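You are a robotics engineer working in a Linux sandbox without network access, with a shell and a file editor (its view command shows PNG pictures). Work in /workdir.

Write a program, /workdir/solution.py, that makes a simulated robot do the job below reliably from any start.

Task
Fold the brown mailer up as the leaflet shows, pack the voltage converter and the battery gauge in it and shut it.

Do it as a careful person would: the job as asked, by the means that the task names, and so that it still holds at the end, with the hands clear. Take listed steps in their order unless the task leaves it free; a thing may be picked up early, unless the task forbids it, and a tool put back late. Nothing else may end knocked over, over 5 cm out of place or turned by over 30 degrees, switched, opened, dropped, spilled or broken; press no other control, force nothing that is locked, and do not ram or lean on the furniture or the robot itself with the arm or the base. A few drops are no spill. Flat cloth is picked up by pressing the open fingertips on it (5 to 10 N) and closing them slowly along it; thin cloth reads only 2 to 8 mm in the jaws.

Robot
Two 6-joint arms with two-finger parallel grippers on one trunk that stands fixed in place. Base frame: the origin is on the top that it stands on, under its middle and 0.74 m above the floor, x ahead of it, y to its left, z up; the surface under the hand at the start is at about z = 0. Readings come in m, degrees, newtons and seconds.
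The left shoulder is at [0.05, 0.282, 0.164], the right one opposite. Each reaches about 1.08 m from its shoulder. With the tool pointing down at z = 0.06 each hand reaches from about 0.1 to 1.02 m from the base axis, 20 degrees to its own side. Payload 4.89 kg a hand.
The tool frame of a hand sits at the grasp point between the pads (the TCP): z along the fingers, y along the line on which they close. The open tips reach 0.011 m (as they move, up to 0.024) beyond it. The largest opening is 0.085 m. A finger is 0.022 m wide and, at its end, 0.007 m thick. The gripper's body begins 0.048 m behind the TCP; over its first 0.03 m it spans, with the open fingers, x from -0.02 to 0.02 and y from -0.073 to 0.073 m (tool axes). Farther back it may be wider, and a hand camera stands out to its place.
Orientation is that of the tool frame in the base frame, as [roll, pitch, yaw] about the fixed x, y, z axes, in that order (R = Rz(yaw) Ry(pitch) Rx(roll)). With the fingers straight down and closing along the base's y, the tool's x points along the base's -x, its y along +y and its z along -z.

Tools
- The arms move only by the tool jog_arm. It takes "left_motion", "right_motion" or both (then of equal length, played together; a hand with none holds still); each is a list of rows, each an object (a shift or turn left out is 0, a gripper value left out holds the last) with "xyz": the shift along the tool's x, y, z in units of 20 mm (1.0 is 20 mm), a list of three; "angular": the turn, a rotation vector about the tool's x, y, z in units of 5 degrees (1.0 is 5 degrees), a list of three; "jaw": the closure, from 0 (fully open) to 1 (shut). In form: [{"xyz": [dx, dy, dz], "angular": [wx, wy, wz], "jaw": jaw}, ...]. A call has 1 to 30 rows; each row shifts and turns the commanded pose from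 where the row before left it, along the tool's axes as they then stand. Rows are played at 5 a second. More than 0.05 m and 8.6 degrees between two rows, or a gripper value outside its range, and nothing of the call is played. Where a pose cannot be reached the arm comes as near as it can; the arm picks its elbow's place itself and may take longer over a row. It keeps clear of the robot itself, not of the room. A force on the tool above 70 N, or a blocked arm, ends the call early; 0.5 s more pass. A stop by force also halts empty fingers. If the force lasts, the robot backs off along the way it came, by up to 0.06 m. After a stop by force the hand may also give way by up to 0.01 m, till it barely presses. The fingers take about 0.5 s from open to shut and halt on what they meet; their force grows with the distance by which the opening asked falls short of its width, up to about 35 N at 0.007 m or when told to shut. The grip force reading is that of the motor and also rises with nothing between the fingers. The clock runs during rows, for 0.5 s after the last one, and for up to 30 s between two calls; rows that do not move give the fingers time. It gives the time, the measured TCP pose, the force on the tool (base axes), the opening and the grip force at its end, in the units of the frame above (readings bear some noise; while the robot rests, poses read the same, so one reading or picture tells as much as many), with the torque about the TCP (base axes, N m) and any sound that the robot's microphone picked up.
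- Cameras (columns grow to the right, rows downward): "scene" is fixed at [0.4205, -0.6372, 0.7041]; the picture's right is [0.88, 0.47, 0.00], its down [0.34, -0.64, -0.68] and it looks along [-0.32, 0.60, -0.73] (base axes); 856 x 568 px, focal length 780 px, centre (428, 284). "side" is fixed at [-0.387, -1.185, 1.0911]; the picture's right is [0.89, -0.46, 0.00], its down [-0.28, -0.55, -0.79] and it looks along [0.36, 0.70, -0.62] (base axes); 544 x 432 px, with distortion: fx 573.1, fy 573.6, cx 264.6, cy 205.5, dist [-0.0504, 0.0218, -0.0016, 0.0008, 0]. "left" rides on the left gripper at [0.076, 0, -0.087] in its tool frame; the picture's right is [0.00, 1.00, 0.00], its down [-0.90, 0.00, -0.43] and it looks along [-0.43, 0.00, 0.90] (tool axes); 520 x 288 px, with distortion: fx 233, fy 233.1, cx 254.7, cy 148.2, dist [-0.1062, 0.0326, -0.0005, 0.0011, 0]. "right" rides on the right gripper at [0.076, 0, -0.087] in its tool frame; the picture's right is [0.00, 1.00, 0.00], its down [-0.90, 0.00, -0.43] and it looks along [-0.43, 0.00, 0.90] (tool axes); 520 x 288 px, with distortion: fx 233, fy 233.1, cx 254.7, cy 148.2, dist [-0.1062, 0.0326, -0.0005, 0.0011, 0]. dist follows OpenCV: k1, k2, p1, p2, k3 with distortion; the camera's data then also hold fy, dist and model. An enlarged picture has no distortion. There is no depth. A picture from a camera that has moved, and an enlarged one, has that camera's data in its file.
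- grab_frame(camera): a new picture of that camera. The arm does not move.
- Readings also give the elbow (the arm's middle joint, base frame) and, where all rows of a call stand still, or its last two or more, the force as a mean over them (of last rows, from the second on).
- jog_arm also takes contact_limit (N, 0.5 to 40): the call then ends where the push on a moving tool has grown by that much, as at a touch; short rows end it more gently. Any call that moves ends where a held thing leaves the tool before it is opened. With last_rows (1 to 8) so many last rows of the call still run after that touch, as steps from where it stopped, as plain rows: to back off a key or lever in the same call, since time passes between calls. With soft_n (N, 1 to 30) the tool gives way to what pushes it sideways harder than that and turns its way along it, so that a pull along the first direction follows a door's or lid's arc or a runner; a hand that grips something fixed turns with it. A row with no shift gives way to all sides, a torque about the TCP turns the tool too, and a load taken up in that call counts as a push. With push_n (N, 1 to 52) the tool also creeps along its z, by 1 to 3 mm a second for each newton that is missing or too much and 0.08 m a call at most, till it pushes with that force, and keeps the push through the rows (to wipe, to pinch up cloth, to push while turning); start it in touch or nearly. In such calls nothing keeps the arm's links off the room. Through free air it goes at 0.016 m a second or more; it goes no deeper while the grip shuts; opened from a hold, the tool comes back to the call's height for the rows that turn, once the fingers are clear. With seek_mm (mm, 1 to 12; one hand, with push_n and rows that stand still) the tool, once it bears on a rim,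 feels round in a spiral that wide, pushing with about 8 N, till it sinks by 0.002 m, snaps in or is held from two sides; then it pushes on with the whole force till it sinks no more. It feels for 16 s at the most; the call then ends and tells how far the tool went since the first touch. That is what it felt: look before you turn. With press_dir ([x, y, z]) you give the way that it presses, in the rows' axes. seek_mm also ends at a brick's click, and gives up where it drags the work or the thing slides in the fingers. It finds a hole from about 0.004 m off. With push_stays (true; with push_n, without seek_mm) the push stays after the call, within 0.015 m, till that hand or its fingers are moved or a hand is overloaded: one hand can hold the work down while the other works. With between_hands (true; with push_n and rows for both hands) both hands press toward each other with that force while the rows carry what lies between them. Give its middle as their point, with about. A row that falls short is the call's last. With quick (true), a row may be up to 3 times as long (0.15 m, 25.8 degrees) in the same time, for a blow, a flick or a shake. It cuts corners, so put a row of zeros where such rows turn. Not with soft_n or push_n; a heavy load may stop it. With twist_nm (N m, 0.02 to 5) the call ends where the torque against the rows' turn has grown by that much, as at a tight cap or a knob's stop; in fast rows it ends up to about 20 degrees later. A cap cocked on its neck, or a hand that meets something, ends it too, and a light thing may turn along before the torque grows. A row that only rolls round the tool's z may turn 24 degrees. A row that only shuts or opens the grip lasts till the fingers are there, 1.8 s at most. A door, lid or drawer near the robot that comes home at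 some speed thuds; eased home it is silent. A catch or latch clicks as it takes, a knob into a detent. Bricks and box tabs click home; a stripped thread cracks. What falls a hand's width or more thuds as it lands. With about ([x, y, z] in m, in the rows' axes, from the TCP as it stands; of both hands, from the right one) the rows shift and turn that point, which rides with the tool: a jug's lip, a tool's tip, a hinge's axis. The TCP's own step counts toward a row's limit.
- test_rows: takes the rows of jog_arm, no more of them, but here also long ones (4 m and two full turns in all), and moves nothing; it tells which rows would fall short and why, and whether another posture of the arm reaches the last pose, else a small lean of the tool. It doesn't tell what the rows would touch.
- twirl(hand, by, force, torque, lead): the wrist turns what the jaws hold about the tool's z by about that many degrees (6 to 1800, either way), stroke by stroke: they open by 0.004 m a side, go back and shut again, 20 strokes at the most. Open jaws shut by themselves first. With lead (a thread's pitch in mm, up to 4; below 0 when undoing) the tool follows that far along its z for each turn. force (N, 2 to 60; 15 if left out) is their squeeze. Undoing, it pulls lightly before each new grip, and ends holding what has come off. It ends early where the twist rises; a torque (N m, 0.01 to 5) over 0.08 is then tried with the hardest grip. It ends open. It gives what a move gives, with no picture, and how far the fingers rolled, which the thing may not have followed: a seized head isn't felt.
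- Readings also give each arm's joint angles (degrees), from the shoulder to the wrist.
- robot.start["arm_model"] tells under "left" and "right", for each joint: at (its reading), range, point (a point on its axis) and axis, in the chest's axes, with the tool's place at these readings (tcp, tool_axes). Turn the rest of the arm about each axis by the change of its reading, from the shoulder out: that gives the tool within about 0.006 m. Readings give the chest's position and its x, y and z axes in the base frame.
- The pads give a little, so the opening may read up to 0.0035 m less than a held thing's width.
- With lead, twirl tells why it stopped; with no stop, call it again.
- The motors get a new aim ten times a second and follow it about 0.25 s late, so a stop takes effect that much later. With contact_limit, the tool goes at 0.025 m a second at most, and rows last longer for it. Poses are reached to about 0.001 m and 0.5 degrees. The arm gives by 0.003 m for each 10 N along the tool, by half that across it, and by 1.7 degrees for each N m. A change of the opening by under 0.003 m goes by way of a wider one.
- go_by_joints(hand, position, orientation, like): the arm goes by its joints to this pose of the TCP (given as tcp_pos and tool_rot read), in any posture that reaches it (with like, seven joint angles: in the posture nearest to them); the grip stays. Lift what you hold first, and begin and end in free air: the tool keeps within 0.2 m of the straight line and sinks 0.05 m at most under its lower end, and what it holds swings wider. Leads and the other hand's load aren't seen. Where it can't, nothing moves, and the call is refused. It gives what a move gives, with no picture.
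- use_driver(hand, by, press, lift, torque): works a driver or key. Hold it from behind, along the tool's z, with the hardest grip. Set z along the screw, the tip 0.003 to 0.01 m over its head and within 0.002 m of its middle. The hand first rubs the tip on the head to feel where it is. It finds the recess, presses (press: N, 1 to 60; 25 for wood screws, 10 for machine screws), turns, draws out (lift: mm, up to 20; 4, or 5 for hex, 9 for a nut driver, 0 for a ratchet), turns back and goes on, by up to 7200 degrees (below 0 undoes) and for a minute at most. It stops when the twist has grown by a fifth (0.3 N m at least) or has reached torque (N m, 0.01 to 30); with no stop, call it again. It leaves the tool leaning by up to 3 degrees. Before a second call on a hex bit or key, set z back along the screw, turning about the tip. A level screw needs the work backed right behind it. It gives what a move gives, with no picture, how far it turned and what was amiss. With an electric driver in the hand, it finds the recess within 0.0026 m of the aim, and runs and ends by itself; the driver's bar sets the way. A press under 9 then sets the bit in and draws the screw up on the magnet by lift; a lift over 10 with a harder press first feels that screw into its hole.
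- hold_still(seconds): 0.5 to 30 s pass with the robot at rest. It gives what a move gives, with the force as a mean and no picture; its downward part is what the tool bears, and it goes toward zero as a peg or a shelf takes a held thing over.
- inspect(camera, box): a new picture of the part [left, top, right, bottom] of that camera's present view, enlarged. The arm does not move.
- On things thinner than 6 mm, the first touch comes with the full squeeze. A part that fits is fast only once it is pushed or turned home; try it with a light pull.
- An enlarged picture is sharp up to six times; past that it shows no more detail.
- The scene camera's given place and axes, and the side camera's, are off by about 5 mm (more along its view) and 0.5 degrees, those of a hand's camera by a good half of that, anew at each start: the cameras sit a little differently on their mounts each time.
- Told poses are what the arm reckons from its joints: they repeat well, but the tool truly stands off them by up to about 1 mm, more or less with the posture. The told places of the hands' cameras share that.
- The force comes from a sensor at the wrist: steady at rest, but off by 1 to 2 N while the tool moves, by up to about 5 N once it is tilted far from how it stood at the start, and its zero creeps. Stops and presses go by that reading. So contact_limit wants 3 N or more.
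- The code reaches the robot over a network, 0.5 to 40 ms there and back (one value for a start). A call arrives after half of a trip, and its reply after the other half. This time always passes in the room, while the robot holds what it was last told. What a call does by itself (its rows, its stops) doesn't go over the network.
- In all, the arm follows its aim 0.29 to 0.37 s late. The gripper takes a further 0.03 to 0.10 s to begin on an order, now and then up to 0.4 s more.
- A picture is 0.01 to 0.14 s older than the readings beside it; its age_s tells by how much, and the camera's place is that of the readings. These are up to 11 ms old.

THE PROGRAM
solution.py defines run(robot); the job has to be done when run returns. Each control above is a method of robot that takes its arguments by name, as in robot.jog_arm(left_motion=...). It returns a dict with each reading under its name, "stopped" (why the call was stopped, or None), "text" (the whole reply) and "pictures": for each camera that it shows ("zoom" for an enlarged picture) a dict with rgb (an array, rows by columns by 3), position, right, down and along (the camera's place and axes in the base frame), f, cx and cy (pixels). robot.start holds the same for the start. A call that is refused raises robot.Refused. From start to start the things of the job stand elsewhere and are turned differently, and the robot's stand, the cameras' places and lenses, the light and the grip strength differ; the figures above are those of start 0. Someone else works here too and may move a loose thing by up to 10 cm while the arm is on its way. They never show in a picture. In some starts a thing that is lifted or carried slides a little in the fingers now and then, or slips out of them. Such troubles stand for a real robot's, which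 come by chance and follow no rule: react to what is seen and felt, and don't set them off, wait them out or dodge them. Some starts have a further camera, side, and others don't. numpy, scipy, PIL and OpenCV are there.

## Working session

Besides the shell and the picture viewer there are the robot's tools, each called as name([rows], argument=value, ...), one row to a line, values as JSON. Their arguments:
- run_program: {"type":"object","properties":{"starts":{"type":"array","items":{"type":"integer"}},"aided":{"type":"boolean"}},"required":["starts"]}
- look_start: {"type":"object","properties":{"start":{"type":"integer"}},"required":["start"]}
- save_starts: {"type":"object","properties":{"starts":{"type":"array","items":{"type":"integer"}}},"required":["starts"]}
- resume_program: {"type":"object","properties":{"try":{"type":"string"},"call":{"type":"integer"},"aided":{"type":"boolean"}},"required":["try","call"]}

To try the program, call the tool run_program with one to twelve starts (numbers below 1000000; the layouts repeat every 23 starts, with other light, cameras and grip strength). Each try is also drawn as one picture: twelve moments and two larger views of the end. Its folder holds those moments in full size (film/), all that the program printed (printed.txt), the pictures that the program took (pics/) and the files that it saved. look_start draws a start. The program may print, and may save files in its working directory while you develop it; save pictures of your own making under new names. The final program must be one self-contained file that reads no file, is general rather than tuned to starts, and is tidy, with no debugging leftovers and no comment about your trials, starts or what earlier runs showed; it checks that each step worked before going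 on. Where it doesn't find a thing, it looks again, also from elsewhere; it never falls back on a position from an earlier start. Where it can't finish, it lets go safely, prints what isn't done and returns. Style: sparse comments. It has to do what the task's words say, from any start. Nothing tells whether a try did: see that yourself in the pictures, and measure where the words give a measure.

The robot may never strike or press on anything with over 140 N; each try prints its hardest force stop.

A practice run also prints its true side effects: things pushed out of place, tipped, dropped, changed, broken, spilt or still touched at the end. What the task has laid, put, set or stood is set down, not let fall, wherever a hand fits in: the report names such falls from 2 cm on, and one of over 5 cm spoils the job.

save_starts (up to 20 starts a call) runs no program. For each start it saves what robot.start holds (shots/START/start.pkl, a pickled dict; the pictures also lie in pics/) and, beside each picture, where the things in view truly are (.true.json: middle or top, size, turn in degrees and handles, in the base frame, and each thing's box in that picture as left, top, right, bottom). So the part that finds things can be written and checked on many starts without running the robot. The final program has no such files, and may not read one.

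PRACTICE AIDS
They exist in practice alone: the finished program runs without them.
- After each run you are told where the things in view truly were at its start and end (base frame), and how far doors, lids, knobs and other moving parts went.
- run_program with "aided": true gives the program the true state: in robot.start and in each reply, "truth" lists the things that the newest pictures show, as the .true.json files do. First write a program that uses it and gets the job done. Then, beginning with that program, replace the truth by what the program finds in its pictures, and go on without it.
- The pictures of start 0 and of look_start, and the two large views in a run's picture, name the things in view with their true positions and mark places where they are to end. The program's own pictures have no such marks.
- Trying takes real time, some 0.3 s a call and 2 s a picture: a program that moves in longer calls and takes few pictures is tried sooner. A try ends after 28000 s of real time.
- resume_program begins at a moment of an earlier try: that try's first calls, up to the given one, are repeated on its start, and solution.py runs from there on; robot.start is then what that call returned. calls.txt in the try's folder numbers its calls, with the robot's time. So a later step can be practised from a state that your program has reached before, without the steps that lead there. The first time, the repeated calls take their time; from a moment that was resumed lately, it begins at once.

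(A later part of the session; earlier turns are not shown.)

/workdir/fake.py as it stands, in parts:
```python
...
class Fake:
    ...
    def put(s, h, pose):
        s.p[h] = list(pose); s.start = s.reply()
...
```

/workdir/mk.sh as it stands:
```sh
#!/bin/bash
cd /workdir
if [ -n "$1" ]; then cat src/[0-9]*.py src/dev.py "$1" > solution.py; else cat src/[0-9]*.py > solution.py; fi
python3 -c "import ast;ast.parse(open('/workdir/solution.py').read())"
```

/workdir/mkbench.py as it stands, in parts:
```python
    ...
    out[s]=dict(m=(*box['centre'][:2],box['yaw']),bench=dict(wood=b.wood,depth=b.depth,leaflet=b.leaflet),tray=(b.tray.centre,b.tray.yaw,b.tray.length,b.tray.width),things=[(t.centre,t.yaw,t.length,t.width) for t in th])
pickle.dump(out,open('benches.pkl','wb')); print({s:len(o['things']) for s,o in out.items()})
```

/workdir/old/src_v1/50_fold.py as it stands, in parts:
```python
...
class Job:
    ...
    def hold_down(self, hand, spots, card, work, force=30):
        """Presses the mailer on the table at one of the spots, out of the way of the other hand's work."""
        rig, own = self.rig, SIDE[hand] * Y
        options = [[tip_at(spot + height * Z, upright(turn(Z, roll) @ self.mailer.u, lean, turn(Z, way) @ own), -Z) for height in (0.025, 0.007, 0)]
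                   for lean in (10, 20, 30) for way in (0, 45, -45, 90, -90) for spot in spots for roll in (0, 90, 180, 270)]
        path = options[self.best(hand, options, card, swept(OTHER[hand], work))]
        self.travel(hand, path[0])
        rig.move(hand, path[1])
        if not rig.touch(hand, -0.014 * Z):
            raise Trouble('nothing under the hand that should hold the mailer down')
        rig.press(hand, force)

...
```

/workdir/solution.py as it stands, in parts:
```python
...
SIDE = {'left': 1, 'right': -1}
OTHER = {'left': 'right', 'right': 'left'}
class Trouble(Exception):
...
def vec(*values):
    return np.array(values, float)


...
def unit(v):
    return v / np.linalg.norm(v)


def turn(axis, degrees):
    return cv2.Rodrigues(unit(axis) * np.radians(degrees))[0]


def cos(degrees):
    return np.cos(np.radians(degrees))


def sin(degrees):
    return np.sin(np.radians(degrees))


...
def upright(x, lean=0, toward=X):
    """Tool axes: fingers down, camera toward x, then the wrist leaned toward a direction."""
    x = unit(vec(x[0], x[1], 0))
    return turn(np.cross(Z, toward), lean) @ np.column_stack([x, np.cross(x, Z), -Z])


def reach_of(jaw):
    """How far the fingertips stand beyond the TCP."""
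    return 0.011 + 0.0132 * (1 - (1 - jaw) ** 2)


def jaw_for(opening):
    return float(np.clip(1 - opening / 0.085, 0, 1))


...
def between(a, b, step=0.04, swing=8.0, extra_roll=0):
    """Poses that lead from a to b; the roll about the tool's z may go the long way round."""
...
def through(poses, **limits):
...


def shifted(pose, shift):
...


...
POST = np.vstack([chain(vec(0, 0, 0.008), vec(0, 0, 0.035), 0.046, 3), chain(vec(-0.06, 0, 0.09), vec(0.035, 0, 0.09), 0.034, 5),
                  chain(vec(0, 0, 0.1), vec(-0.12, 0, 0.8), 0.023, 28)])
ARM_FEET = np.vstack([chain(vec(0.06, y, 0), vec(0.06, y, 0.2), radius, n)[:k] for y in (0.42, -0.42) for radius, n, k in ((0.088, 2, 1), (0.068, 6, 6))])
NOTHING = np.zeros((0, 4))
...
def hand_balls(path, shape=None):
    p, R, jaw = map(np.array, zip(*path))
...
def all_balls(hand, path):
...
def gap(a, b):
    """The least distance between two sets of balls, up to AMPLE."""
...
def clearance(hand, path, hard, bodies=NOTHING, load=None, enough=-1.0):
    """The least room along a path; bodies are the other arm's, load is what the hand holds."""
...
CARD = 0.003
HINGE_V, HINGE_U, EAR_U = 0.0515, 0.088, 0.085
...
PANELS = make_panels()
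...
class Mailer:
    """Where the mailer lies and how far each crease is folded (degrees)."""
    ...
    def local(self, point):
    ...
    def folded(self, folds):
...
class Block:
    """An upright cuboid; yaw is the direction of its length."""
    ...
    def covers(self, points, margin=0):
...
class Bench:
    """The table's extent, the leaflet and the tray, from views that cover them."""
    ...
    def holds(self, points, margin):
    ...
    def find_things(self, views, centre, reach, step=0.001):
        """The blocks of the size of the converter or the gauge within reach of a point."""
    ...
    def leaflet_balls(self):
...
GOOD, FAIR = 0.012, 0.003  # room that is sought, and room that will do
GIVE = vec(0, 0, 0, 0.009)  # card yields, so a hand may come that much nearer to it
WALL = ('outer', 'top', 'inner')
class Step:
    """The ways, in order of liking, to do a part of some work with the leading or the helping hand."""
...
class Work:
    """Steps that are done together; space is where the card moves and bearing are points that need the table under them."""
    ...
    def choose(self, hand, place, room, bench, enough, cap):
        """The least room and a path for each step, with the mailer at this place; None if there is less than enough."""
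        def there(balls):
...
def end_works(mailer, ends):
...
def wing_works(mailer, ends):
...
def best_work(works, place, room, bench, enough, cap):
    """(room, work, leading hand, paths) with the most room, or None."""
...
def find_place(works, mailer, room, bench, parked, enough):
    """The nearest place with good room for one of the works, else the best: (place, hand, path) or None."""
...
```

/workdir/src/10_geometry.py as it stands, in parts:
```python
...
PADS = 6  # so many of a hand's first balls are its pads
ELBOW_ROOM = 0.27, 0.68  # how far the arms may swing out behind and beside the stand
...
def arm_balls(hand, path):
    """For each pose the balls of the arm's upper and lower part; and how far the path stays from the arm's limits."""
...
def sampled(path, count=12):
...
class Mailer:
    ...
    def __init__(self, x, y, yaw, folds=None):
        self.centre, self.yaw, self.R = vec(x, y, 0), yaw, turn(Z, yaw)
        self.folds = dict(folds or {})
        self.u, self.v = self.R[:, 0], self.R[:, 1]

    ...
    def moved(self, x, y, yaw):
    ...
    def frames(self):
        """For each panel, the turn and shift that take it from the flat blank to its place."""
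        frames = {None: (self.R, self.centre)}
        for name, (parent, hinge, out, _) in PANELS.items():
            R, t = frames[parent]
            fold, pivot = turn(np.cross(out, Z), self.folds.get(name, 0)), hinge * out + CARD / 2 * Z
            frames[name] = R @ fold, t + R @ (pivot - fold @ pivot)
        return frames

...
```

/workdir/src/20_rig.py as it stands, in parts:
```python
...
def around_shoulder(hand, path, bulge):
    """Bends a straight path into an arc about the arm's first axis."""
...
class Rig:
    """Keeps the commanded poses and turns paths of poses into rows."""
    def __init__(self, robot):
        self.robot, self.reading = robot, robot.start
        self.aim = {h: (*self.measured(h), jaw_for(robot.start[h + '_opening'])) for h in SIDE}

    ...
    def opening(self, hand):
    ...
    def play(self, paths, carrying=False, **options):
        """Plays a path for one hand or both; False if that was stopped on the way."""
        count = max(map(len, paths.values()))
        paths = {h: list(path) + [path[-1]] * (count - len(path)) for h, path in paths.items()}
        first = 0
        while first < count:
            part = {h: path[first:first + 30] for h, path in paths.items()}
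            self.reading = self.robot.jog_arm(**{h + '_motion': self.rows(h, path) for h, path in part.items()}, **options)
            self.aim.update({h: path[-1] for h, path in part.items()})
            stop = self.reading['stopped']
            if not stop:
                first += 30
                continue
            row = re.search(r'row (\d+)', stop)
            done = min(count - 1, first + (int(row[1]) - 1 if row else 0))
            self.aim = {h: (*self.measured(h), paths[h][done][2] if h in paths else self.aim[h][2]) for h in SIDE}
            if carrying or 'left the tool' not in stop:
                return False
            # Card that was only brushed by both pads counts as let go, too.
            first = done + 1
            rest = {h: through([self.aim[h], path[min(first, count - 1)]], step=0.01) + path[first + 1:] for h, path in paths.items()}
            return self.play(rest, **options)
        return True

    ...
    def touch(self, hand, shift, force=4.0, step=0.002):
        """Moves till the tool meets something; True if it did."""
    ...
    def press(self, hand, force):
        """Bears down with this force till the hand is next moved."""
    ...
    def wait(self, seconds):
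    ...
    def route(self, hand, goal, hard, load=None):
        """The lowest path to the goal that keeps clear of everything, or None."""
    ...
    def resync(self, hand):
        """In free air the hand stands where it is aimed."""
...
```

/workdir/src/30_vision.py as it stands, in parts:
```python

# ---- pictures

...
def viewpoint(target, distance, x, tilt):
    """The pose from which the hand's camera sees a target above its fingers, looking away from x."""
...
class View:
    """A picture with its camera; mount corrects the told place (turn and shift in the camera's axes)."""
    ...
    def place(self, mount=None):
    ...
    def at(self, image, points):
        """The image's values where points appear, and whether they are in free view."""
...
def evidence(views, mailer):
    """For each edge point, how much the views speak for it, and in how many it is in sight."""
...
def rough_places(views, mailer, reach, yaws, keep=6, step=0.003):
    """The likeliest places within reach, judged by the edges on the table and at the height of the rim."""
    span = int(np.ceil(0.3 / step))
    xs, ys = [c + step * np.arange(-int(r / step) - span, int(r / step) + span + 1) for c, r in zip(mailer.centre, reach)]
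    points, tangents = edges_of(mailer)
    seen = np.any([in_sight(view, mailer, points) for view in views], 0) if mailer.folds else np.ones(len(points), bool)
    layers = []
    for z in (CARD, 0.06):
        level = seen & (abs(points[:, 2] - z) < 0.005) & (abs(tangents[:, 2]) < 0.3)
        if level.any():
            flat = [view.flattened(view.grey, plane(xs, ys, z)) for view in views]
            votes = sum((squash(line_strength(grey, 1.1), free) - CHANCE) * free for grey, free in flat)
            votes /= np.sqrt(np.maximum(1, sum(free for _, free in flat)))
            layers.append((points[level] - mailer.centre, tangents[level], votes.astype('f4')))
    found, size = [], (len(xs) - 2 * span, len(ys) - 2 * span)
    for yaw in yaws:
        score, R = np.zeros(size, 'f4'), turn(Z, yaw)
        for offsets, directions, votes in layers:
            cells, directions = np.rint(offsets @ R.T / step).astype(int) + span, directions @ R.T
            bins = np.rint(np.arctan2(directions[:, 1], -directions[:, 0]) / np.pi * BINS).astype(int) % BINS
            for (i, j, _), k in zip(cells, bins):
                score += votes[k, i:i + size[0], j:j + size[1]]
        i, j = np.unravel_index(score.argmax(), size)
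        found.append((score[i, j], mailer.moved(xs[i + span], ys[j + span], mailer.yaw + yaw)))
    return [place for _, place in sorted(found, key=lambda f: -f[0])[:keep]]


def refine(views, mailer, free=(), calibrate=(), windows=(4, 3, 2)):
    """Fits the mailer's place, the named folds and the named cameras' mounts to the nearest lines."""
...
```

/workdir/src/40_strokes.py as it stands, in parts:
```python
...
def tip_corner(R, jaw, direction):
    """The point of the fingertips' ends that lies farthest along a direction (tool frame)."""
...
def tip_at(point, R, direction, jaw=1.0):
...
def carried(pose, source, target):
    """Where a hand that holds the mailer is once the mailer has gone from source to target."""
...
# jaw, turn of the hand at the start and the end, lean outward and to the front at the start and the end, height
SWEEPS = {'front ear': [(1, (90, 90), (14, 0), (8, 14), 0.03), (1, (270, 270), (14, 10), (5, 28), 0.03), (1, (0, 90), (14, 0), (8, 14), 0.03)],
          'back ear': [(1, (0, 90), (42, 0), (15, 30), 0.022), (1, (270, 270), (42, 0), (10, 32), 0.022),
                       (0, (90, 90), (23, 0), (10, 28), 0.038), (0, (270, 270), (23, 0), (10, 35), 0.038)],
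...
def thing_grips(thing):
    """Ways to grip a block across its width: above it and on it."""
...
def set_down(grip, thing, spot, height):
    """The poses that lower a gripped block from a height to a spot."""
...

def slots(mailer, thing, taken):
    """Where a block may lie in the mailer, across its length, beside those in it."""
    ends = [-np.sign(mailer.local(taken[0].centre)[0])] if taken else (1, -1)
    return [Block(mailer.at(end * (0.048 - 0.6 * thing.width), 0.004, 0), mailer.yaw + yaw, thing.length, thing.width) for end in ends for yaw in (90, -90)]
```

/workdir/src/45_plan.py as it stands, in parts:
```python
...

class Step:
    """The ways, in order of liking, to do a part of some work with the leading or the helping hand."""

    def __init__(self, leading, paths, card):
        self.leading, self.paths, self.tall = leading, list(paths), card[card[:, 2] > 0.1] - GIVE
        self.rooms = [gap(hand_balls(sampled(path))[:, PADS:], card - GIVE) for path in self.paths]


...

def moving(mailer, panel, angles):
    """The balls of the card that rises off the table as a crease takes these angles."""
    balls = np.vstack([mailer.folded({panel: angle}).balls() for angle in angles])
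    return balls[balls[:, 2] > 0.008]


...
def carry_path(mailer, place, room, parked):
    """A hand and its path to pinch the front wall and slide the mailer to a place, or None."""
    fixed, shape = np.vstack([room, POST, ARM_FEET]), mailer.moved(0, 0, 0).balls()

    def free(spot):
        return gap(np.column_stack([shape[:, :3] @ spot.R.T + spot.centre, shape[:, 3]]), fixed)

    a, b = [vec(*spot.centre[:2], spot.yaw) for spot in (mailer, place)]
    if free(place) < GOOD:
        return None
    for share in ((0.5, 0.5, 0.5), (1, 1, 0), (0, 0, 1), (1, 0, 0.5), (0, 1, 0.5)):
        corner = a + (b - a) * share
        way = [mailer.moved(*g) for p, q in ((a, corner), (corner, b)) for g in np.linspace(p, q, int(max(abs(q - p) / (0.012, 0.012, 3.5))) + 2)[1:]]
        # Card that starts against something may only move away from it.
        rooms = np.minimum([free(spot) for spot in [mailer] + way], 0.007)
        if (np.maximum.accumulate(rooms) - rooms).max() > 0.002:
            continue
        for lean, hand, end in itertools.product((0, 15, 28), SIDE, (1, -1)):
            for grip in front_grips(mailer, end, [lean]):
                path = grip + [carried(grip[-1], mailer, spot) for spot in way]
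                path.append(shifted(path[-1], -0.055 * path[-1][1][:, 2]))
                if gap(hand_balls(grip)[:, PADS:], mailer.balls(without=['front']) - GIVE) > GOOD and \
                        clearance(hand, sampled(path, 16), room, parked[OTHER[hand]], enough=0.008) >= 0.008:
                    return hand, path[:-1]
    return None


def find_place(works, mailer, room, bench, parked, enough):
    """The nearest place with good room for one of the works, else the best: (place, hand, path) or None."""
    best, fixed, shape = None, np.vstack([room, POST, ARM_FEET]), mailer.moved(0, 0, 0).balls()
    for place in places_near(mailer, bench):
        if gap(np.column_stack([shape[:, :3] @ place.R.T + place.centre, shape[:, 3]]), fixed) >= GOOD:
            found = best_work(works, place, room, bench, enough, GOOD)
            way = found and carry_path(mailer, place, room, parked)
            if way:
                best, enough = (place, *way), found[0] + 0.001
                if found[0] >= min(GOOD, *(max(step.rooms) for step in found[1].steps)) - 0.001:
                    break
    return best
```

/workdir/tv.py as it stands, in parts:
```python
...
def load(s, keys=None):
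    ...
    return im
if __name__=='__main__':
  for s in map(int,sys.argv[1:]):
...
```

```bash
cd /workdir; df -h . | tail -1; python3 - <<'E'
s=open('src/40_strokes.py').read()
a=s.index('def slots(')
s=s[:a]+'''def slots(mailer, thing, ends):
    """Where a block may lie across the mailer toward these ends."""
    return [Block(mailer.at(end * (0.048 - 0.6 * thing.width), 0.004, 0), mailer.yaw + yaw, thing.length, thing.width)
            for end in ends for yaw in (90, -90)]
'''
open('src/40_strokes.py','w').write(s)
s=open('src/20_rig.py').read()
s=s.replace('''        self.robot, self.reading = robot, robot.start
''','''        self.robot, self.reading, self.clicks = robot, robot.start, 0
''').replace('''            self.aim.update({h: path[-1] for h, path in part.items()})
''','''            self.aim.update({h: path[-1] for h, path in part.items()})
            self.clicks += 'click' in self.reading['text']
''')
open('src/20_rig.py','w').write(s)
s=open('src/30_vision.py').read()
s+='''

def agreement(views, mailer):
    total, count = evidence(views, mailer)
    return total.sum() / max(count.sum(), 100)


def fit_mailer(views, mailer, scans):
    """Refits the mailer near its place; scans gives the angles to try for creases that may have changed."""
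    for _ in range(2):
        for name, angles in scans.items():
            mailer = max((mailer.folded({name: a}) for a in angles), key=lambda trial: evidence(views, trial)[0].sum())
        free = [name for name in PANELS if name in scans or (name in ('front', 'back') and name in mailer.folds)]
        mailer = refine(views, mailer, free, windows=(5, 3, 2))
    return mailer


def search_mailer(views, mailer, reach, yaws):
    places = [refine(views, place, windows=(4,)) for place in rough_places(views, mailer, reach, yaws, keep=4)]
    return max(places, key=lambda place: evidence(views, place)[0].sum())
'''
open('src/30_vision.py','w').write(s)
E
cat > src/50_job.py <<'E'


# ---- the job

REST = {hand: (vec(0.36, 0.45 * s, 0.3), upright(-X), 0.0) for hand, s in SIDE.items()}
PARKED = {hand: all_balls(hand, [pose]) for hand, pose in REST.items()}
MIDDLE = vec(0.2, 0, 0)
SEEN = 0.06  # the agreement of the pictures with a mailer that is where it is thought to be


class Hands:
    """Looking, and the small moves that all steps share."""

    def __init__(self, robot):
        self.robot, self.rig = robot, Rig(robot)
        self.mounts = {hand: np.zeros(6) for hand in SIDE}
        self.mailer, self.bench, self.fixed, self.things = None, None, NOTHING, []
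        self.load = None

    def room(self, without=None):
        return np.vstack([self.fixed] + [thing.balls(0.009, 0.011) for thing in self.things if thing is not without])

    def obstacles(self):
        return np.vstack([self.room(), self.mailer.balls() if self.mailer else NOTHING])

    def travel(self, hand, pose):
        self.rig.travel(hand, pose, self.obstacles(), self.load)

    def park(self, hand):
        if np.linalg.norm(self.rig.aim[hand][0] - REST[hand][0]) > 0.01:
            self.travel(hand, REST[hand])

    def snap(self, hand):
        picture = self.robot.grab_frame(camera=hand)['pictures'][hand]
        return View(hand, picture, np.vstack([POST, ARM_FEET, *map(self.rig.bodies, SIDE)]), self.mounts)

    def look(self, hand, target, side, distance=0.36, tilts=(22, 8, 35)):
        """A picture of a point, from as near to the given side as the hand can get; None if it cannot."""
        hard, bodies = self.obstacles(), self.rig.bodies(OTHER[hand])
        for roll, tilt in itertools.product((0, 30, -30, 60, -60, 90, -90, 135, -135, 180), tilts):
            pose = viewpoint(target, distance, turn(Z, roll) @ unit(side), tilt)
            if clearance(hand, [pose], hard, bodies) > 0.02 and self.rig.route(hand, pose, hard):
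                self.travel(hand, pose)
                return self.snap(hand)
        return None

    def look_round(self, target, side, **options):
        views = []
        for hand, s in SIDE.items():
            views.append(self.look(hand, target, side + 0.8 * s * Y, **options))
            self.park(hand)
        return [view for view in views if view]

    def overview(self, spots):
        views = []
        for hand, s in SIDE.items():
            for x, y, tilt in spots:
                self.travel(hand, viewpoint(vec(x, y * s, 0), 0.47, -X, tilt))
                views.append(self.snap(hand))
            self.park(hand)
        return views

    def survey(self):
        paths = {}
        for hand, pose in self.rig.aim.items():
            up, over = [shifted(p, max(0, 0.34 - p[0][2]) * Z) for p in (pose, REST[hand])]
            paths[hand] = through([pose] + around_shoulder(hand, [up] + between(up, over, 0.03), 0) + [REST[hand]])
        if not self.rig.play(paths):
            raise Trouble('the hands were stopped on their way from the start')
        views = self.overview([(0.2, 0.2, 0), (0.24, 0, 0), (0, 0.12, -28)])
        blank = search_mailer(views, Mailer(*MIDDLE[:2], 0), (0.22, 0.32), np.arange(-180, 180, 2.5))
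        views += self.look_round(blank.at(0, 0.04, 0), X)
        self.mailer = refine(views, blank, calibrate=list(SIDE), windows=(5, 4, 3, 2, 2))
        if agreement(views, self.mailer) < SEEN:
            raise Trouble('the flat mailer is not in sight')
        self.bench = Bench(views)
        self.fixed = np.vstack([self.bench.leaflet_balls(), self.bench.tray.balls(0.006, 0.006, hollow=True) if self.bench.tray else NOTHING])
        self.things = self.bench.find_things(views, (0.15, 0), (0.3, 0.42), 0.002)

    def locate(self, scans=None, views=None):
        """Finds the mailer anew, and the angles of the creases named in scans."""
        for side in (-self.mailer.v, self.mailer.u, -self.mailer.u):
            views = views or self.look_round(self.mailer.at(0, 0.02, 0.03), side)
            found = fit_mailer(views, self.mailer, scans or {})
            if agreement(views, found) < SEEN:
                found = fit_mailer(views, search_mailer(views, found, (0.13, 0.13), np.arange(-45, 46, 2.5)), scans or {})
            if agreement(views, found) >= SEEN:
                self.mailer = found
                return
            views = None
        raise Trouble('the mailer is not in sight')

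    def approach(self, hand, pose):
        """Goes to a pose over the mailer and makes sure that it still lies there."""
        self.travel(hand, pose)
        self.confirm(hand)

    def confirm(self, hand):
        views = [self.snap(hand)]
        found = refine(views, self.mailer, windows=(8, 5, 3))
        if agreement(views, found) < SEEN / 2 or np.linalg.norm(found.centre - self.mailer.centre) > 0.005:
            raise Trouble('the mailer does not lie where it was')

    def hold_down(self, hand, path, force):
        self.rig.move(hand, path[1])
        if not self.rig.touch(hand, -0.016 * Z):
            raise Trouble('nothing under the hand that should hold the mailer down')
        self.rig.press(hand, force)

    def pinch(self, hand, path):
        self.rig.move(hand, path[1], step=0.006, contact_limit=12)
        self.rig.grip(hand, 1)
        if not 0.001 < self.rig.opening(hand) < 0.006:
            raise Trouble('the fingers did not close on the card')

    def draw_back(self, hand, distance=0.055):
        """Lets go of what the hand pinches or presses on."""
        rig = self.rig
        if rig.aim[hand][2] > 0.9 and rig.opening(hand) > 0.001:
            rig.grip(hand, jaw_for(0.03))
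        rig.move(hand, shifted(rig.aim[hand], -distance * rig.aim[hand][1][:, 2]), step=0.02)
        rig.resync(hand)

    def clear_off(self):
        """Takes both hands away from the mailer."""
        for hand in SIDE:
            if gap(hand_balls([self.rig.aim[hand]]), self.obstacles()) < 0.008:
                self.draw_back(hand)
        for hand in sorted(SIDE, key=lambda h: not self.rig.route(h, REST[h], self.obstacles())):
            self.park(hand)

    def arrange(self, make_works):
        """Slides the mailer to where one of the works can be done: (work, leading hand, paths)."""
        for need in (GOOD - 0.003, FAIR, FAIR):
            works, room = list(make_works(self.mailer)), self.room()
            best = best_work(works, self.mailer, room, self.bench, 0, 0.02)
            if best and best[0] >= min(need, *(max(step.rooms) - 0.002 for step in best[1].steps)):
                break
            move = 'front' in self.mailer.folds and find_place(works, self.mailer, room, self.bench, PARKED, best[0] + 0.002 if best else FAIR)
            if not move:
                break
            self.slide(*move)
            best = None
        if not best:
            raise Trouble('the hands find no room to work')
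        return best[1:]

    def slide(self, place, hand, path):
        self.approach(hand, path[0])
        self.pinch(hand, path)
        self.mailer = place
        self.rig.move(hand, *path[2:], step=0.015, swing=4, carrying=True)
        self.draw_back(hand)
        self.locate()


class Job(Hands):
    def __init__(self, robot):
        super().__init__(robot)
        self.open_ends, self.free_slots = [1, -1], [1, -1]

    def angle(self, name):
        return self.mailer.folds.get(name, 0)

    def expect(self, folds):
        self.mailer = self.mailer.folded(folds)

    def settled_force(self, hand, path):
        self.rig.play({hand: path + path[-1:] * 2})
        return self.rig.force(hand)

    def pry(self, hand, pose):
        """Raises the flat front wall by rubbing a fingertip up its edge, pressed toward the crease."""
        rig, out, R = self.rig, -self.mailer.v, pose[1]
        hinge = self.mailer.at(self.mailer.local(pose[0])[0], -HINGE_V, CARD / 2)
        self.travel(hand, pose)
        ground = rig.aim[hand][0][2] - reach_of(1) if rig.touch(hand, -0.012 * Z, step=0.0015) else 0
        zero = self.settled_force(hand, [(vec(*pose[0][:2], ground + 0.0008 + reach_of(1)), R, 1)])
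        if not rig.touch(hand, -0.016 * out, step=0.001):
            raise Trouble("the finger did not meet the front wall's edge")
        tip = rig.aim[hand][0] + R @ tip_corner(R, 1, -out) - hinge
        radius, low = tip @ out, np.degrees(np.arctan2(tip[2], tip @ out))
        force, done = self.settled_force(hand, [rig.aim[hand]]) - zero, 0
        for angle in (0, 0, 8, 16, 26, 38, 50):
            radius -= np.clip((12.5 - force @ (cos(done) * out + sin(done) * Z)) / 3500, -0.002, 0.003)
            arc = [tip_at(hinge + radius * (cos(a) * out + sin(a) * Z), R, -out) for a in np.linspace(done, angle, 4) + low]
            force, done = self.settled_force(hand, arc) - zero, angle
        rig.move(hand, shifted(rig.aim[hand], 0.012 * out), step=0.004)

    def fold_front(self):
        _, hand, (stroke, press) = self.arrange(front_works)
        self.approach(OTHER[hand], press[0])
        self.hold_down(OTHER[hand], press, 30)
        if self.angle('front') < 14:
            self.pry(hand, stroke[0])
        else:
            self.travel(hand, stroke[2])
        self.rig.move(hand, *stroke[2:], step=0.01)
        self.expect({'front': 79})
        self.rig.wait(10)
        self.rig.move(hand, *stroke[:11:-1], shifted(stroke[11], -0.02 * self.mailer.v))

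    def crease_back(self):
        """With the back wall held down, lifts the floor by the front wall, so that the lid then stands off the table."""
        _, hand, (swing, press) = self.arrange(crease_works)
        self.approach(hand, swing[0])
        self.pinch(hand, swing)
        self.travel(OTHER[hand], press[0])
        self.hold_down(OTHER[hand], press, 25)
        self.rig.move(hand, *swing[2:], *swing[-2:2:-1], step=0.01, swing=4)
        self.expect({'back': 10})
        self.draw_back(OTHER[hand], 0.06)
        self.rig.move(hand, swing[2], step=0.01, swing=4)

    def fold_back(self):
        _, hand, (stroke, press) = self.arrange(back_works)
        self.approach(OTHER[hand], press[0])
        self.hold_down(OTHER[hand], press, 35)
        self.travel(hand, stroke[0])
        self.rig.move(hand, *stroke[:7], step=0.012)
        self.rig.move(hand, *stroke[7:37], step=0.02)
        self.expect({'back': 94, 'front': 69, ('back ear', 1): -33, ('back ear', -1): -33})
        self.rig.move(hand, *stroke[37:46], step=0.004)
        self.rig.wait(20)
        self.rig.move(hand, *stroke[46:])

    def sweep(self, hand, panel, path, rest):
        self.travel(hand, path[0])
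        self.rig.move(hand, *path[:-9], step=0.01)
        self.expect({panel: rest})
        self.rig.wait(4)
        self.rig.move(hand, *path[-9:])

    def hold_front(self, hand, path):
        self.approach(hand, path[0])
        self.pinch(hand, path)
        self.rig.move(hand, path[3])
        self.expect({'front': 89, 'back': min(91, self.angle('back'))})

    def close_end(self):
        """Folds both ears in, rolls the end panel over them and presses its tab home."""
        work, hand, (hold, roll, *ears, seat) = self.arrange(lambda mailer: end_works(mailer, self.open_ends))
        rig, helper, end = self.rig, OTHER[hand], work.end
        self.hold_front(helper, hold)
        for name, path in zip(('back ear', 'front ear'), ears):
            if self.angle((name, end)) < 75:
                self.sweep(hand, (name, end), path, 84)
        self.travel(hand, roll[0])
        rig.move(helper, hold[4], swing=3)
        rig.move(hand, roll[1], step=0.015)
        rig.move(helper, hold[3], swing=2)
        rig.move(hand, *roll[1:], shifted(roll[-1], -0.003 * Z), step=0.008)
        rig.grip(hand, 1, 4)
        thickness = rig.opening(hand)
        self.expect({(name, end): 90 for name in (*WALL, 'front ear', 'back ear')})
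        self.draw_back(hand)
        if not 0.007 < thickness < 0.012:
            raise Trouble(f'the rolled wall is {thickness * 1000:.0f} mm thick')
        self.travel(hand, seat[0])
        rig.move(hand, seat[1])
        if not rig.touch(hand, -0.014 * Z, force=9, step=0.001):
            raise Trouble('the rolled wall does not stand')
        self.draw_back(hand, 0.03)
        self.open_ends.remove(end)

    def bend_wing(self):
        ends = [end for end in (1, -1) if self.angle(('wing', end)) < 87]
        work, hand, (hold, path) = self.arrange(lambda mailer: wing_works(mailer, ends))
        self.hold_front(OTHER[hand], hold)
        self.sweep(hand, ('wing', work.end), path, 93)

    def bend_flap(self):
        _, hand, (hold, path) = self.arrange(flap_works)
        self.hold_front(OTHER[hand], hold)
        self.travel(hand, path[0])
        self.pinch(hand, path)
        self.rig.move(hand, *path[2:])
        self.expect({'flap': 39})
        self.rig.wait(3)
        self.rig.move(hand, *path[-2:-10:-1])
        self.draw_back(hand)

    def shut_lid(self):
        _, hand, (stroke, press) = self.arrange(shut_works)
        self.approach(OTHER[hand], press[0])
        self.hold_down(OTHER[hand], press, 30)
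        self.travel(hand, stroke[0])
        for first in range(0, len(stroke), 4):
            if not self.rig.go(hand, *stroke[first:first + 4], step=0.005, contact_limit=25):
                self.rig.move(hand, *stroke[first::-1])
                raise Trouble('the lid jams')
        self.expect({'lid': 89, 'flap': 90})
        self.rig.touch(hand, -0.012 * Z, force=12)
        self.rig.wait(2)
        self.draw_back(hand)

    def transfers(self, thing, spots, height, hands=tuple(SIDE), enough=FAIR):
        """The ways to take a block to one of the spots: (room, hand, grip, spot)."""
        hard = np.vstack([self.room(thing), self.mailer.balls()])
        hard = hard[hard[:, 2] > 0.004] - GIVE
        for hand, grip in itertools.product(hands, thing_grips(thing)):
            room = clearance(hand, grip, hard, PARKED[OTHER[hand]], enough=enough)
            for spot in spots if room >= enough else ():
                free = min(room, clearance(hand, set_down(grip[1], thing, spot, height), hard, PARKED[OTHER[hand]], enough=enough))
                if free >= enough:
                    yield min(free, 0.015), hand, grip, spot

    def carry_thing(self, thing, spots, height):
        """Takes a block to the best of the spots and returns that spot."""
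        rig = self.rig
        way = max(self.transfers(thing, spots, height), key=lambda way: way[0], default=None)
        if way is None:
            raise Trouble('no hand can take the thing there')
        _, hand, grip, spot = way
        self.travel(hand, grip[0])
        seen = self.bench.find_things([self.snap(hand)], thing.centre[:2], (0.06, 0.06))
        seen = min(seen, key=lambda block: np.linalg.norm(block.centre - thing.centre), default=None)
        self.note_thing(thing, seen)
        rig.move(hand, shifted(grip[1], 0.022 * Z))
        if rig.touch(hand, -0.022 * Z, force=5):
            if rig.aim[hand][0][2] > grip[1][0][2] + 0.008:
                raise Trouble('a finger came down on the thing')
            rig.move(hand, shifted(rig.aim[hand], 0.002 * Z))
        held = rig.aim[hand]
        rig.grip(hand, 1)
        if not 0.025 < rig.opening(hand) < 0.045:
            raise Trouble('the fingers did not close on the thing')
        balls = thing.balls(0.009, 0.01)
        self.load = np.column_stack([(balls[:, :3] - held[0]) @ held[1], balls[:, 3]])
        self.things.remove(thing)
        over, down = [(*pose[:2], 1.0) for pose in set_down(held, thing, spot, height)]
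        rig.move(hand, (*grip[0][:2], 1.0), step=0.02, carrying=True)
        self.travel(hand, over)
        rig.move(hand, shifted(down, 0.012 * Z), step=0.005, contact_limit=6, carrying=True)
        rig.touch(hand, -0.018 * Z, force=4, step=0.0015)
        width = rig.opening(hand)
        rig.grip(hand, jaw_for(width + 0.009))
        self.load = None
        rig.move(hand, shifted(rig.aim[hand], height * Z), step=0.02)
        if width < 0.025:
            raise Trouble('the thing slipped from the fingers')
        return spot

    def note_thing(self, thing, seen):
        pass

    def in_the_way(self):
        card, tray = self.mailer.balls(), self.bench.tray
        return [thing for thing in self.things if not (tray and tray.covers(thing.centre))
                and (np.linalg.norm(thing.centre - MIDDLE) < 0.215 or gap(thing.balls(0.009, 0.009), card) < 0.025)]

    def put_aside(self):
        thing = self.in_the_way()[0]
        others = np.vstack([self.room(thing), self.mailer.balls(), POST, ARM_FEET])
        grid = itertools.product(np.arange(0.1, 0.36, 0.02), np.sign(thing.centre[1]) * np.arange(0.2, 0.37, 0.02), range(0, 360, 45))
        spots = [Block((x, y), yaw, thing.length, thing.width) for x, y, yaw in grid if self.bench.holds(vec(x, y), 0.05)]
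        spots = [spot for spot in spots if np.linalg.norm(spot.centre - MIDDLE) > 0.23 and gap(spot.balls(0.009, 0.009, 0.02), others) > 0.02]
        spots.sort(key=lambda spot: np.linalg.norm(spot.centre - vec(0.27, np.sign(spot.centre[1]) * 0.3, 0)))
        self.things.append(self.carry_thing(thing, spots[:40], 0.04))

    def pack(self):
        thing = self.things[0]

        def works(mailer):
            hard = self.room(thing) - GIVE
            for hand in SIDE:
                grips = [grip[1] for grip in thing_grips(thing) if clearance(hand, grip, hard, PARKED[OTHER[hand]]) > FAIR + 0.003]
                paths = [set_down(grip, thing, slot, 0.08) for grip in grips for slot in slots(mailer, thing, self.free_slots)]
                if paths:
                    yield Work(mailer, 0, [Step(True, paths, mailer.balls(without=['floor']))], hands=[hand])

        self.arrange(works)
        slot = self.carry_thing(thing, slots(self.mailer, thing, self.free_slots), 0.08)
        self.free_slots.remove(np.sign(self.mailer.local(slot.centre)[0]))

    def steps(self):
        """In order: what is to be done, how, whether it is done, and the creases to read afterwards."""
        def span(*limits):
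            return np.arange(*limits)

        wings = ('wing', 1), ('wing', -1)
        yield 'clearing the work place', self.put_aside, lambda: not self.in_the_way(), None
        yield 'folding the front wall', self.fold_front, lambda: self.angle('front') > 62, {'front': span(0, 100, 4)}
        yield 'creasing the back wall', self.crease_back, lambda: self.angle('back') > 6, {'back': span(0, 25, 1)}
        yield 'folding the back wall', self.fold_back, lambda: self.angle('back') > 84, {'back': span(0, 106, 2), 'front': span(55, 92, 3)}
        yield 'rolling the ends', self.close_end, lambda: not self.open_ends, {}
        yield 'packing', self.pack, lambda: not self.free_slots, None
        yield 'bending the wings', self.bend_wing, lambda: min(map(self.angle, wings)) > 87, dict.fromkeys(wings, span(0, 110, 4))
        yield 'bending the tuck flap', self.bend_flap, lambda: self.angle('flap') > 25, {'flap': span(0, 70, 4)}
        yield 'shutting the lid', self.shut_lid, lambda: self.angle('lid') > 85, {'lid': span(0, 94, 2)}

    def do(self, name, step, done, scans):
        for _ in range(5):
            if done():
                return
            try:
                step()
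            except Trouble as trouble:
                print(f'{name}: {trouble}')
                scans = scans or {}
            self.clear_off()
            if scans is not None:
                self.locate(scans)
        if not done():
            raise Trouble(f'{name} did not work')


def run(robot):
    job = Job(robot)
    try:
        job.survey()
        for step in job.steps():
            job.do(*step)
        print('The mailer is folded, packed and shut.')
    except Trouble as trouble:
        print(f'Not done: {trouble}')
E
./mk.sh e0.py
cat > dry.py <<'E'
"""offline dry run on the surveyed benches: no pictures, nominal folds"""
import sys, traceback
exec(open('/workdir/solution.py').read())
from fake import Fake
B=pickle.load(open('benches.pkl','rb'))
class Dry(Job):
    def snap(s,hand): return None
    def confirm(s,hand): pass
    def look(s,hand,*a,**k):
        s.snap=lambda h:1; r=Job.look(s,hand,*a,**k)
        if not r: s.out.append('NOLOOK')
        return r
    def locate(s,scans=None,views=None): s.look_round(s.mailer.at(0,.02,.03),-s.mailer.v)
    def pry(s,hand,pose): s.travel(hand,pose)
    def pinch(s,hand,path): s.rig.move(hand,path[1]); s.rig.grip(hand,1)
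    def slide(s,place,hand,path):
        s.out.append('->%s(%.0f,%.0f,%.0f)'%(hand[0],*place.centre[:2]*100,place.yaw)); Job.slide(s,place,hand,path)
    def arrange(s,f):
        w,h,p=Job.arrange(s,f); r=w.choose(h,s.mailer,s.room(),s.bench,-1,.02)[0]
        s.out.append('%s%s%.0f'%(h[0].upper(),'-0+'[w.end+1],r*1000)); return w,h,p
    def carry_thing(s,thing,spots,height):
        way=max(s.transfers(thing,spots,height),key=lambda w:w[0],default=None)
        if way is None: raise Trouble('no transfer')
        r,hand,grip,spot=way; s.travel(hand,grip[0]); b=thing.balls(.009,.01); s.things.remove(thing)
        s.load=np.column_stack([(b[:,:3]-grip[1][0])@grip[1][1],b[:,3]]); s.travel(hand,set_down(grip[1],thing,spot,height)[0]); s.load=None
        s.out.append('[%s%.0f (%.0f,%.0f)]'%(hand[0],r*1000,*spot.centre[:2]*100)); return spot
def dry(n):
    f=Fake(n); j=Dry(f); o=B[n]; j.out=[]; t=time.time()
    for h in SIDE: f.put(h,REST[h])
    j.rig=Rig(f); j.rig.touch=lambda hand,shift,**k: j.rig.go(hand,shifted(j.rig.aim[hand],shift*.5))
    go=j.rig.go; j.rig.go=lambda *a,contact_limit=None,**k: go(*a,**k)
    op=j.rig.opening; j.rig.opening=lambda h: .0095 if j.rig.aim[h][2]==1 and abs(abs(j.mailer.local(j.rig.aim[h][0])[0])-.085)<.006 else op(h)
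    j.mailer=Mailer(*o['m']); j.bench=b=Bench.__new__(Bench); b.__dict__.update(o['bench']); b.tray=Block(*o['tray'])
    j.fixed=np.vstack([b.leaflet_balls(),b.tray.balls(.006,.006,hollow=True)]); j.things=[Block(*t) for t in o['things'] if abs(t[0][1])<.38][:2]
    try:
        for name,step,done,scans in j.steps():
            j.out.append('| '+name.split()[0][:2]+name.split()[-1][:2])
            while not done():
                step(); j.clear_off()
                if scans is not None: j.locate()
    except Trouble as e: j.out.append('FAIL '+str(e)+' @'+'<'.join(x.name for x in traceback.extract_tb(e.__traceback__)[::-1][1:4]))
    print(n,'(%.0f,%.0f,%.0f)'%(o['m'][0]*100,o['m'][1]*100,o['m'][2]),*j.out,'cpu %.0f t %.0f'%(time.time()-t,f.t),flush=True)
    return j
if __name__=='__main__':
    for n in map(int,sys.argv[1:]): dry(n)
E
export OMP_NUM_THREADS=1; (timeout 550 python3 dry.py 5 8 13 21 0 6 > a.txt 2>&1 &  timeout 550 python3 dry.py 2 3 10 14 20 16 > b.txt 2>&1; wait); cat a.txt b.txt
```

```text
/dev/vda        252G  2.0G   80G   3% /
Traceback (most recent call last):
  File "/workdir/dry.py", line 45, in <module>
    for n in map(int,sys.argv[1:]): dry(n)
                                    ~~~^^^
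  File "/workdir/dry.py", line 39, in dry
    step(); j.clear_off()
    ~~~~^^
  File "<string>", line 1408, in shut_lid
  File "/workdir/dry.py", line 19, in arrange
    w,h,p=Job.arrange(s,f); r=w.choose(h,s.mailer,s.room(),s.bench,-1,.02)[0]
          ~~~~~~~~~~~^^^^^
  File "<string>", line 1259, in arrange
  File "<string>", line 1060, in shut_works
  File "<string>", line 953, in __init__
  File "<string>", line 891, in shut_paths
  File "<string>", line 900, in shut_path
KeyError: 'lid'
2 (16,-8,74) | clpl | fowa L+20 | crwa L+19 | fowa ->l(23,-14,0) L+20 | roen ->l(26,-18,90) ->l(26,-18,90) ->l(26,-18,90) FAIL the hands find no room to work @arrange<close_end<dry cpu 35 t 331
3 (23,-2,69) | clpl [l15 (28,28)] | fowa L+20 | crwa R-20 | fowa ->l(28,-7,105) R-12 | roen ->l(28,-14,105) L+13 ->l(28,-14,180) L-12 | papa L02 FAIL no transfer @pack<dry cpu 15 t 515
10 (20,-8,76) | clpl | fowa L+20 | crwa L+20 | fowa ->l(28,-14,90) R-6 | roen L+10 ->l(23,-14,180) L-16 | papa L07 [l7 (20,-14)] L07 [l7 (25,-14)] | bewi L-20 ->l(23,-10,165) ->l(23,-10,165) ->l(23,-10,165) FAIL the hands find no room to work @arrange<bend_wing<dry cpu 40 t 640
14 (28,-8,88) | clpl [l15 (26,30)] | fowa L+20 | crwa L+20 | fowa ->l(36,-10,90) R-15 | roen L+17 ->l(33,-10,180) L-12 | papa L08 [l8 (31,-11)] L07 [l7 (36,-11)] | bewi L-20 ->l(33,-10,180) ->l(33,-10,180) ->l(33,-10,180) FAIL the hands find no room to work @arrange<bend_wing<dry cpu 32 t 654
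20 (18,-10,58) | clpl | fowa R-20 | crwa L+20 FAIL the right hand finds no free way @travel<crease_back<dry cpu 4 t 69
16 (14,8,-101) | clpl [l15 (30,-32)] | fowa FAIL the hands find no room to work @arrange<fold_front<dry cpu 4 t 17
```

```bash
cd /workdir; python3 - <<'E'
s=open('src/45_plan.py').read()
a=s.index('class Step:'); b=s.index('def moving(')
s=s[:a]+'''def placed(balls, source, target):
    return np.column_stack([source.local(balls[:, :3]) @ target.R.T + target.centre, balls[:, 3]])


class Step:
    """The ways, in order of liking, to do a part of some work with the leading or the helping hand."""

    def __init__(self, leading, paths, card):
        self.leading, self.paths, self.tall = leading, list(paths), card[card[:, 2] > 0.1] - GIVE
        self.rooms = [gap(hand_balls(sampled(path))[:, PADS:], card - GIVE) for path in self.paths]

    def ways(self, leader, source, place, room, enough):
        """(room, path, the balls that the arm sweeps) of each way that has enough room with the mailer at a place."""
        hand, hard = leader if self.leading else OTHER[leader], np.vstack([room, placed(self.tall, source, place)])
        for path, inherent in zip(self.paths, self.rooms):
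            if inherent >= enough:
                poses = [carried(pose, source, place) for pose in sampled(path)]
                free = min(inherent, clearance(hand, poses, hard, enough=enough))
                if free >= enough:
                    yield free, path, all_balls(hand, sampled(poses, 6))


class Work:
    """One hand's step and the other hand's steps beside it; space is where the card moves, bearing needs the table under it."""

    def __init__(self, mailer, end, steps, space=NOTHING, bearing=(), hands=tuple(SIDE)):
        self.mailer, self.end, self.steps, self.space, self.hands = mailer, end, steps, space, hands
        self.bearing = np.array([(*point, 0) for point in (mailer.centre, *bearing)])
        self.most = min(max(step.rooms) for step in steps)

    def choose(self, hand, place, room, bench, enough, cap):
        """The least room and a path for each step, with the mailer at this place; None if there is less than enough."""
        limit = min(cap, gap(placed(self.space, self.mailer, place), np.vstack([room, POST])))
        if limit < enough or not bench.holds(placed(self.bearing, self.mailer, place), 0.012):
            return None
        ways, best = [], None
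        for step in self.steps:
            ways.append(list(step.ways(hand, self.mailer, place, room, enough)))
            if not ways[-1]:
                return None
        for least, first, bodies in ways[0]:
            least, paths = min(least, limit), [first]
            for others in ways[1:]:
                most, chosen = enough - 0.001, None
                for free, path, balls in others:
                    if least >= enough and most < cap and free > most + 0.001:
                        free = min(free, gap(balls, bodies) - 0.005)
                        most, chosen = (free, path) if free > most + 0.001 else (most, chosen)
                least, paths = min(least, most), paths + [chosen]
            if least >= enough:
                best, enough = (least, paths), least + 0.001
        return best


'''+s[b:]
s=s.replace('''    fixed, shape = np.vstack([room, POST, ARM_FEET]), mailer.moved(0, 0, 0).balls()

    def free(spot):
        return gap(np.column_stack([shape[:, :3] @ spot.R.T + spot.centre, shape[:, 3]]), fixed)

    a, b = [vec(*spot.centre[:2], spot.yaw) for spot in (mailer, place)]
    if free(place) < GOOD:
        return None
''','''    fixed, card = np.vstack([room, POST, ARM_FEET]), mailer.balls()
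    a, b = [vec(*spot.centre[:2], spot.yaw) for spot in (mailer, place)]
''').replace("[free(spot) for spot in [mailer] + way]","[gap(placed(card, mailer, spot), fixed) for spot in [mailer] + way]")
s=s.replace('''    best, fixed, shape = None, np.vstack([room, POST, ARM_FEET]), mailer.moved(0, 0, 0).balls()
''','''    best, fixed, card = None, np.vstack([room, POST, ARM_FEET]), mailer.balls()
''').replace("if gap(np.column_stack([shape[:, :3] @ place.R.T + place.centre, shape[:, 3]]), fixed) >= GOOD:","if gap(placed(card, mailer, place), fixed) >= GOOD:")
s=s.replace("min(GOOD, *(max(step.rooms) for step in found[1].steps)) - 0.001","min(GOOD, found[1].most) - 0.001")
open('src/45_plan.py','w').write(s)
s=open('src/10_geometry.py').read()
s=s.replace("self.folds = dict(folds or {})","self.folds = {**dict.fromkeys(PANELS, 0), **(folds or {})}").replace("self.folds.get(name, 0)","self.folds[name]")
open('src/10_geometry.py','w').write(s)
import re
for f in ('30_vision','40_strokes','50_job'):
    s=open(f'src/{f}.py').read()
    s=re.sub(r"folds\.get\((\w+), 0\)",r"folds[\1]",s)
    s=s.replace("if mailer.folds else np.ones","if any(mailer.folds.values()) else np.ones").replace("name in ('front', 'back') and name in mailer.folds","name in ('front', 'back') and mailer.folds[name]")
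    s=s.replace("'front' in self.mailer.folds and","self.mailer.folds['front'] > 45 and").replace("min(need, *(max(step.rooms) - 0.002 for step in best[1].steps))","min(need, best[1].most - 0.002)")
    open(f'src/{f}.py','w').write(s)
E
cat >> src/dev.py <<'E'

def why(hand, path, hard, bodies=NOTHING):
    up, lo, slack = arm_balls(hand, path); own = hand_balls(path)
    apart = np.linalg.norm(own[:, PADS:, None, :3] - up[:, None, :, :3], axis=3) - own[:, PADS:, None, 3] - up[:, None, :, 3]
    x, y, z, r = np.hstack([own[:, PADS:], lo, up]).T
    t = {'reach': slack, 'self': apart.min(), 'table': (z - r).min() + .01, 'behind': (x - r).min() + ELBOW_ROOM[0], 'beside': ELBOW_ROOM[1] - (abs(y) + r).max()}
    for n, p in (('hand', own), ('lower', lo), ('upper', up)):
        for k, b in (('post', POST), ('room', hard), ('other', bodies)): t[n + '-' + k] = gap(p, b)
    n = min(t, key=t.get); return '%s %.0f' % (n, t[n] * 1000)
def explain(works, room, place=None):
    for w in works:
        for h in w.hands:
            pl = place or w.mailer; out = []
            for st in w.steps:
                who = h if st.leading else OTHER[h]; hard = np.vstack([room, placed(st.tall, w.mailer, pl)])
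                P = [[carried(p, w.mailer, pl) for p in sampled(path)] for path in st.paths]
                k = int(np.argmax([min(r, clearance(who, p, hard)) for r, p in zip(st.rooms, P)]))
                out.append('%s#%d card %.0f %s' % (who[0], k, st.rooms[k] * 1000, why(who, P[k], hard)))
            print('  end', w.end, 'space %.0f' % (1000 * gap(placed(w.space, w.mailer, pl), np.vstack([room, POST]))), ' ; '.join(out))
E
./mk.sh e0.py
export OMP_NUM_THREADS=1; (timeout 550 python3 dry.py 5 8 13 21 0 6 > a.txt 2>&1 &  timeout 550 python3 dry.py 2 3 10 14 20 16 > b.txt 2>&1; wait); cat a.txt b.txt
```

```text
5 (20,-18,114) | clpl [l15 (28,34)] | fowa L+20 | crwa ->l(21,-14,105) L+14 | fowa ->l(28,-7,105) R-12 | roen ->l(28,-14,105) L+13 ->l(28,-14,180) L-19 | papa L09 [l9 (26,-14)] L07 [l7 (31,-14)] | bewi L-20 ->l(31,-14,165) L+20 | befl R-17 | shli L-12 cpu 48 t 858
8 (14,-19,109) | clpl [l15 (26,30)] | fowa R-16 | crwa ->l(21,-14,105) L+14 | fowa ->l(28,-14,180) R-10 | roen L-12 ->l(28,-14,105) L+13 | papa L07 [l7 (27,-12)] L07 [l7 (28,-17)] | bewi L+20 ->l(28,-14,120) R-20 | befl R-17 | shli L+12 cpu 42 t 820
13 (15,-16,55) | clpl [l15 (26,30)] | fowa L+20 | crwa L+20 | fowa ->r(21,-18,-15) L+20 | roen FAIL the hands find no room to work @arrange<close_end<dry cpu 43 t 261
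21 (10,-16,107) | clpl | fowa L-12 | crwa ->l(21,-14,105) L+14 | fowa ->l(28,-14,90) R-6 | roen L+10 ->l(23,-14,180) L-19 | papa L05 [l5 (20,-14)] L07 [l7 (25,-14)] | bewi L-20 ->l(23,-10,165) R+16 FAIL the right hand finds no free way @travel<sweep<bend_wing cpu 46 t 623
0 (15,13,-64) | clpl [l15 (30,-34)] | fowa L-10 | crwa ->l(13,11,-60) L-20 | fowa ->l(18,11,-45) L-19 FAIL the left hand finds no free way @travel<park<clear_off cpu 24 t 247
6 (16,14,-99) | clpl [l15 (28,-34)] | fowa L+10 FAIL the right hand finds no free way @travel<approach<fold_front cpu 4 t 16
2 (16,-8,74) | clpl | fowa L+20 | crwa L+20 | fowa ->l(23,-14,0) L+20 | roen ->l(28,-14,75) L+12 ->l(21,-18,165) L-19 | papa L02 FAIL no transfer @pack<dry cpu 72 t 515
3 (23,-2,69) | clpl [l15 (28,28)] | fowa L+20 | crwa L+20 | fowa ->l(28,-7,105) R-12 | roen ->l(28,-14,105) L+13 ->l(28,-14,180) L-19 | papa L02 FAIL no transfer @pack<dry cpu 21 t 516
10 (20,-8,76) | clpl | fowa L+20 | crwa L+20 | fowa ->l(28,-14,90) R-6 | roen L+10 ->l(23,-14,180) L-19 | papa L07 [l7 (20,-14)] L07 [l7 (25,-14)] | bewi L-20 ->l(23,-10,165) R+16 FAIL the right hand finds no free way @travel<sweep<bend_wing cpu 53 t 595
14 (28,-8,88) | clpl [l15 (26,30)] | fowa L+20 | crwa L+20 | fowa ->l(36,-10,90) R-15 | roen L+17 ->l(33,-10,180) L-19 | papa L08 [l8 (31,-11)] L07 [l7 (36,-11)] | bewi L-20 L+12 | befl R-17 | shli L-12 cpu 50 t 754
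20 (18,-10,58) | clpl | fowa L+20 | crwa L+20 FAIL the right hand finds no free way @travel<crease_back<dry cpu 6 t 77
16 (14,8,-101) | clpl [l15 (30,-32)] | fowa FAIL the hands find no room to work @arrange<fold_front<dry cpu 5 t 17
```

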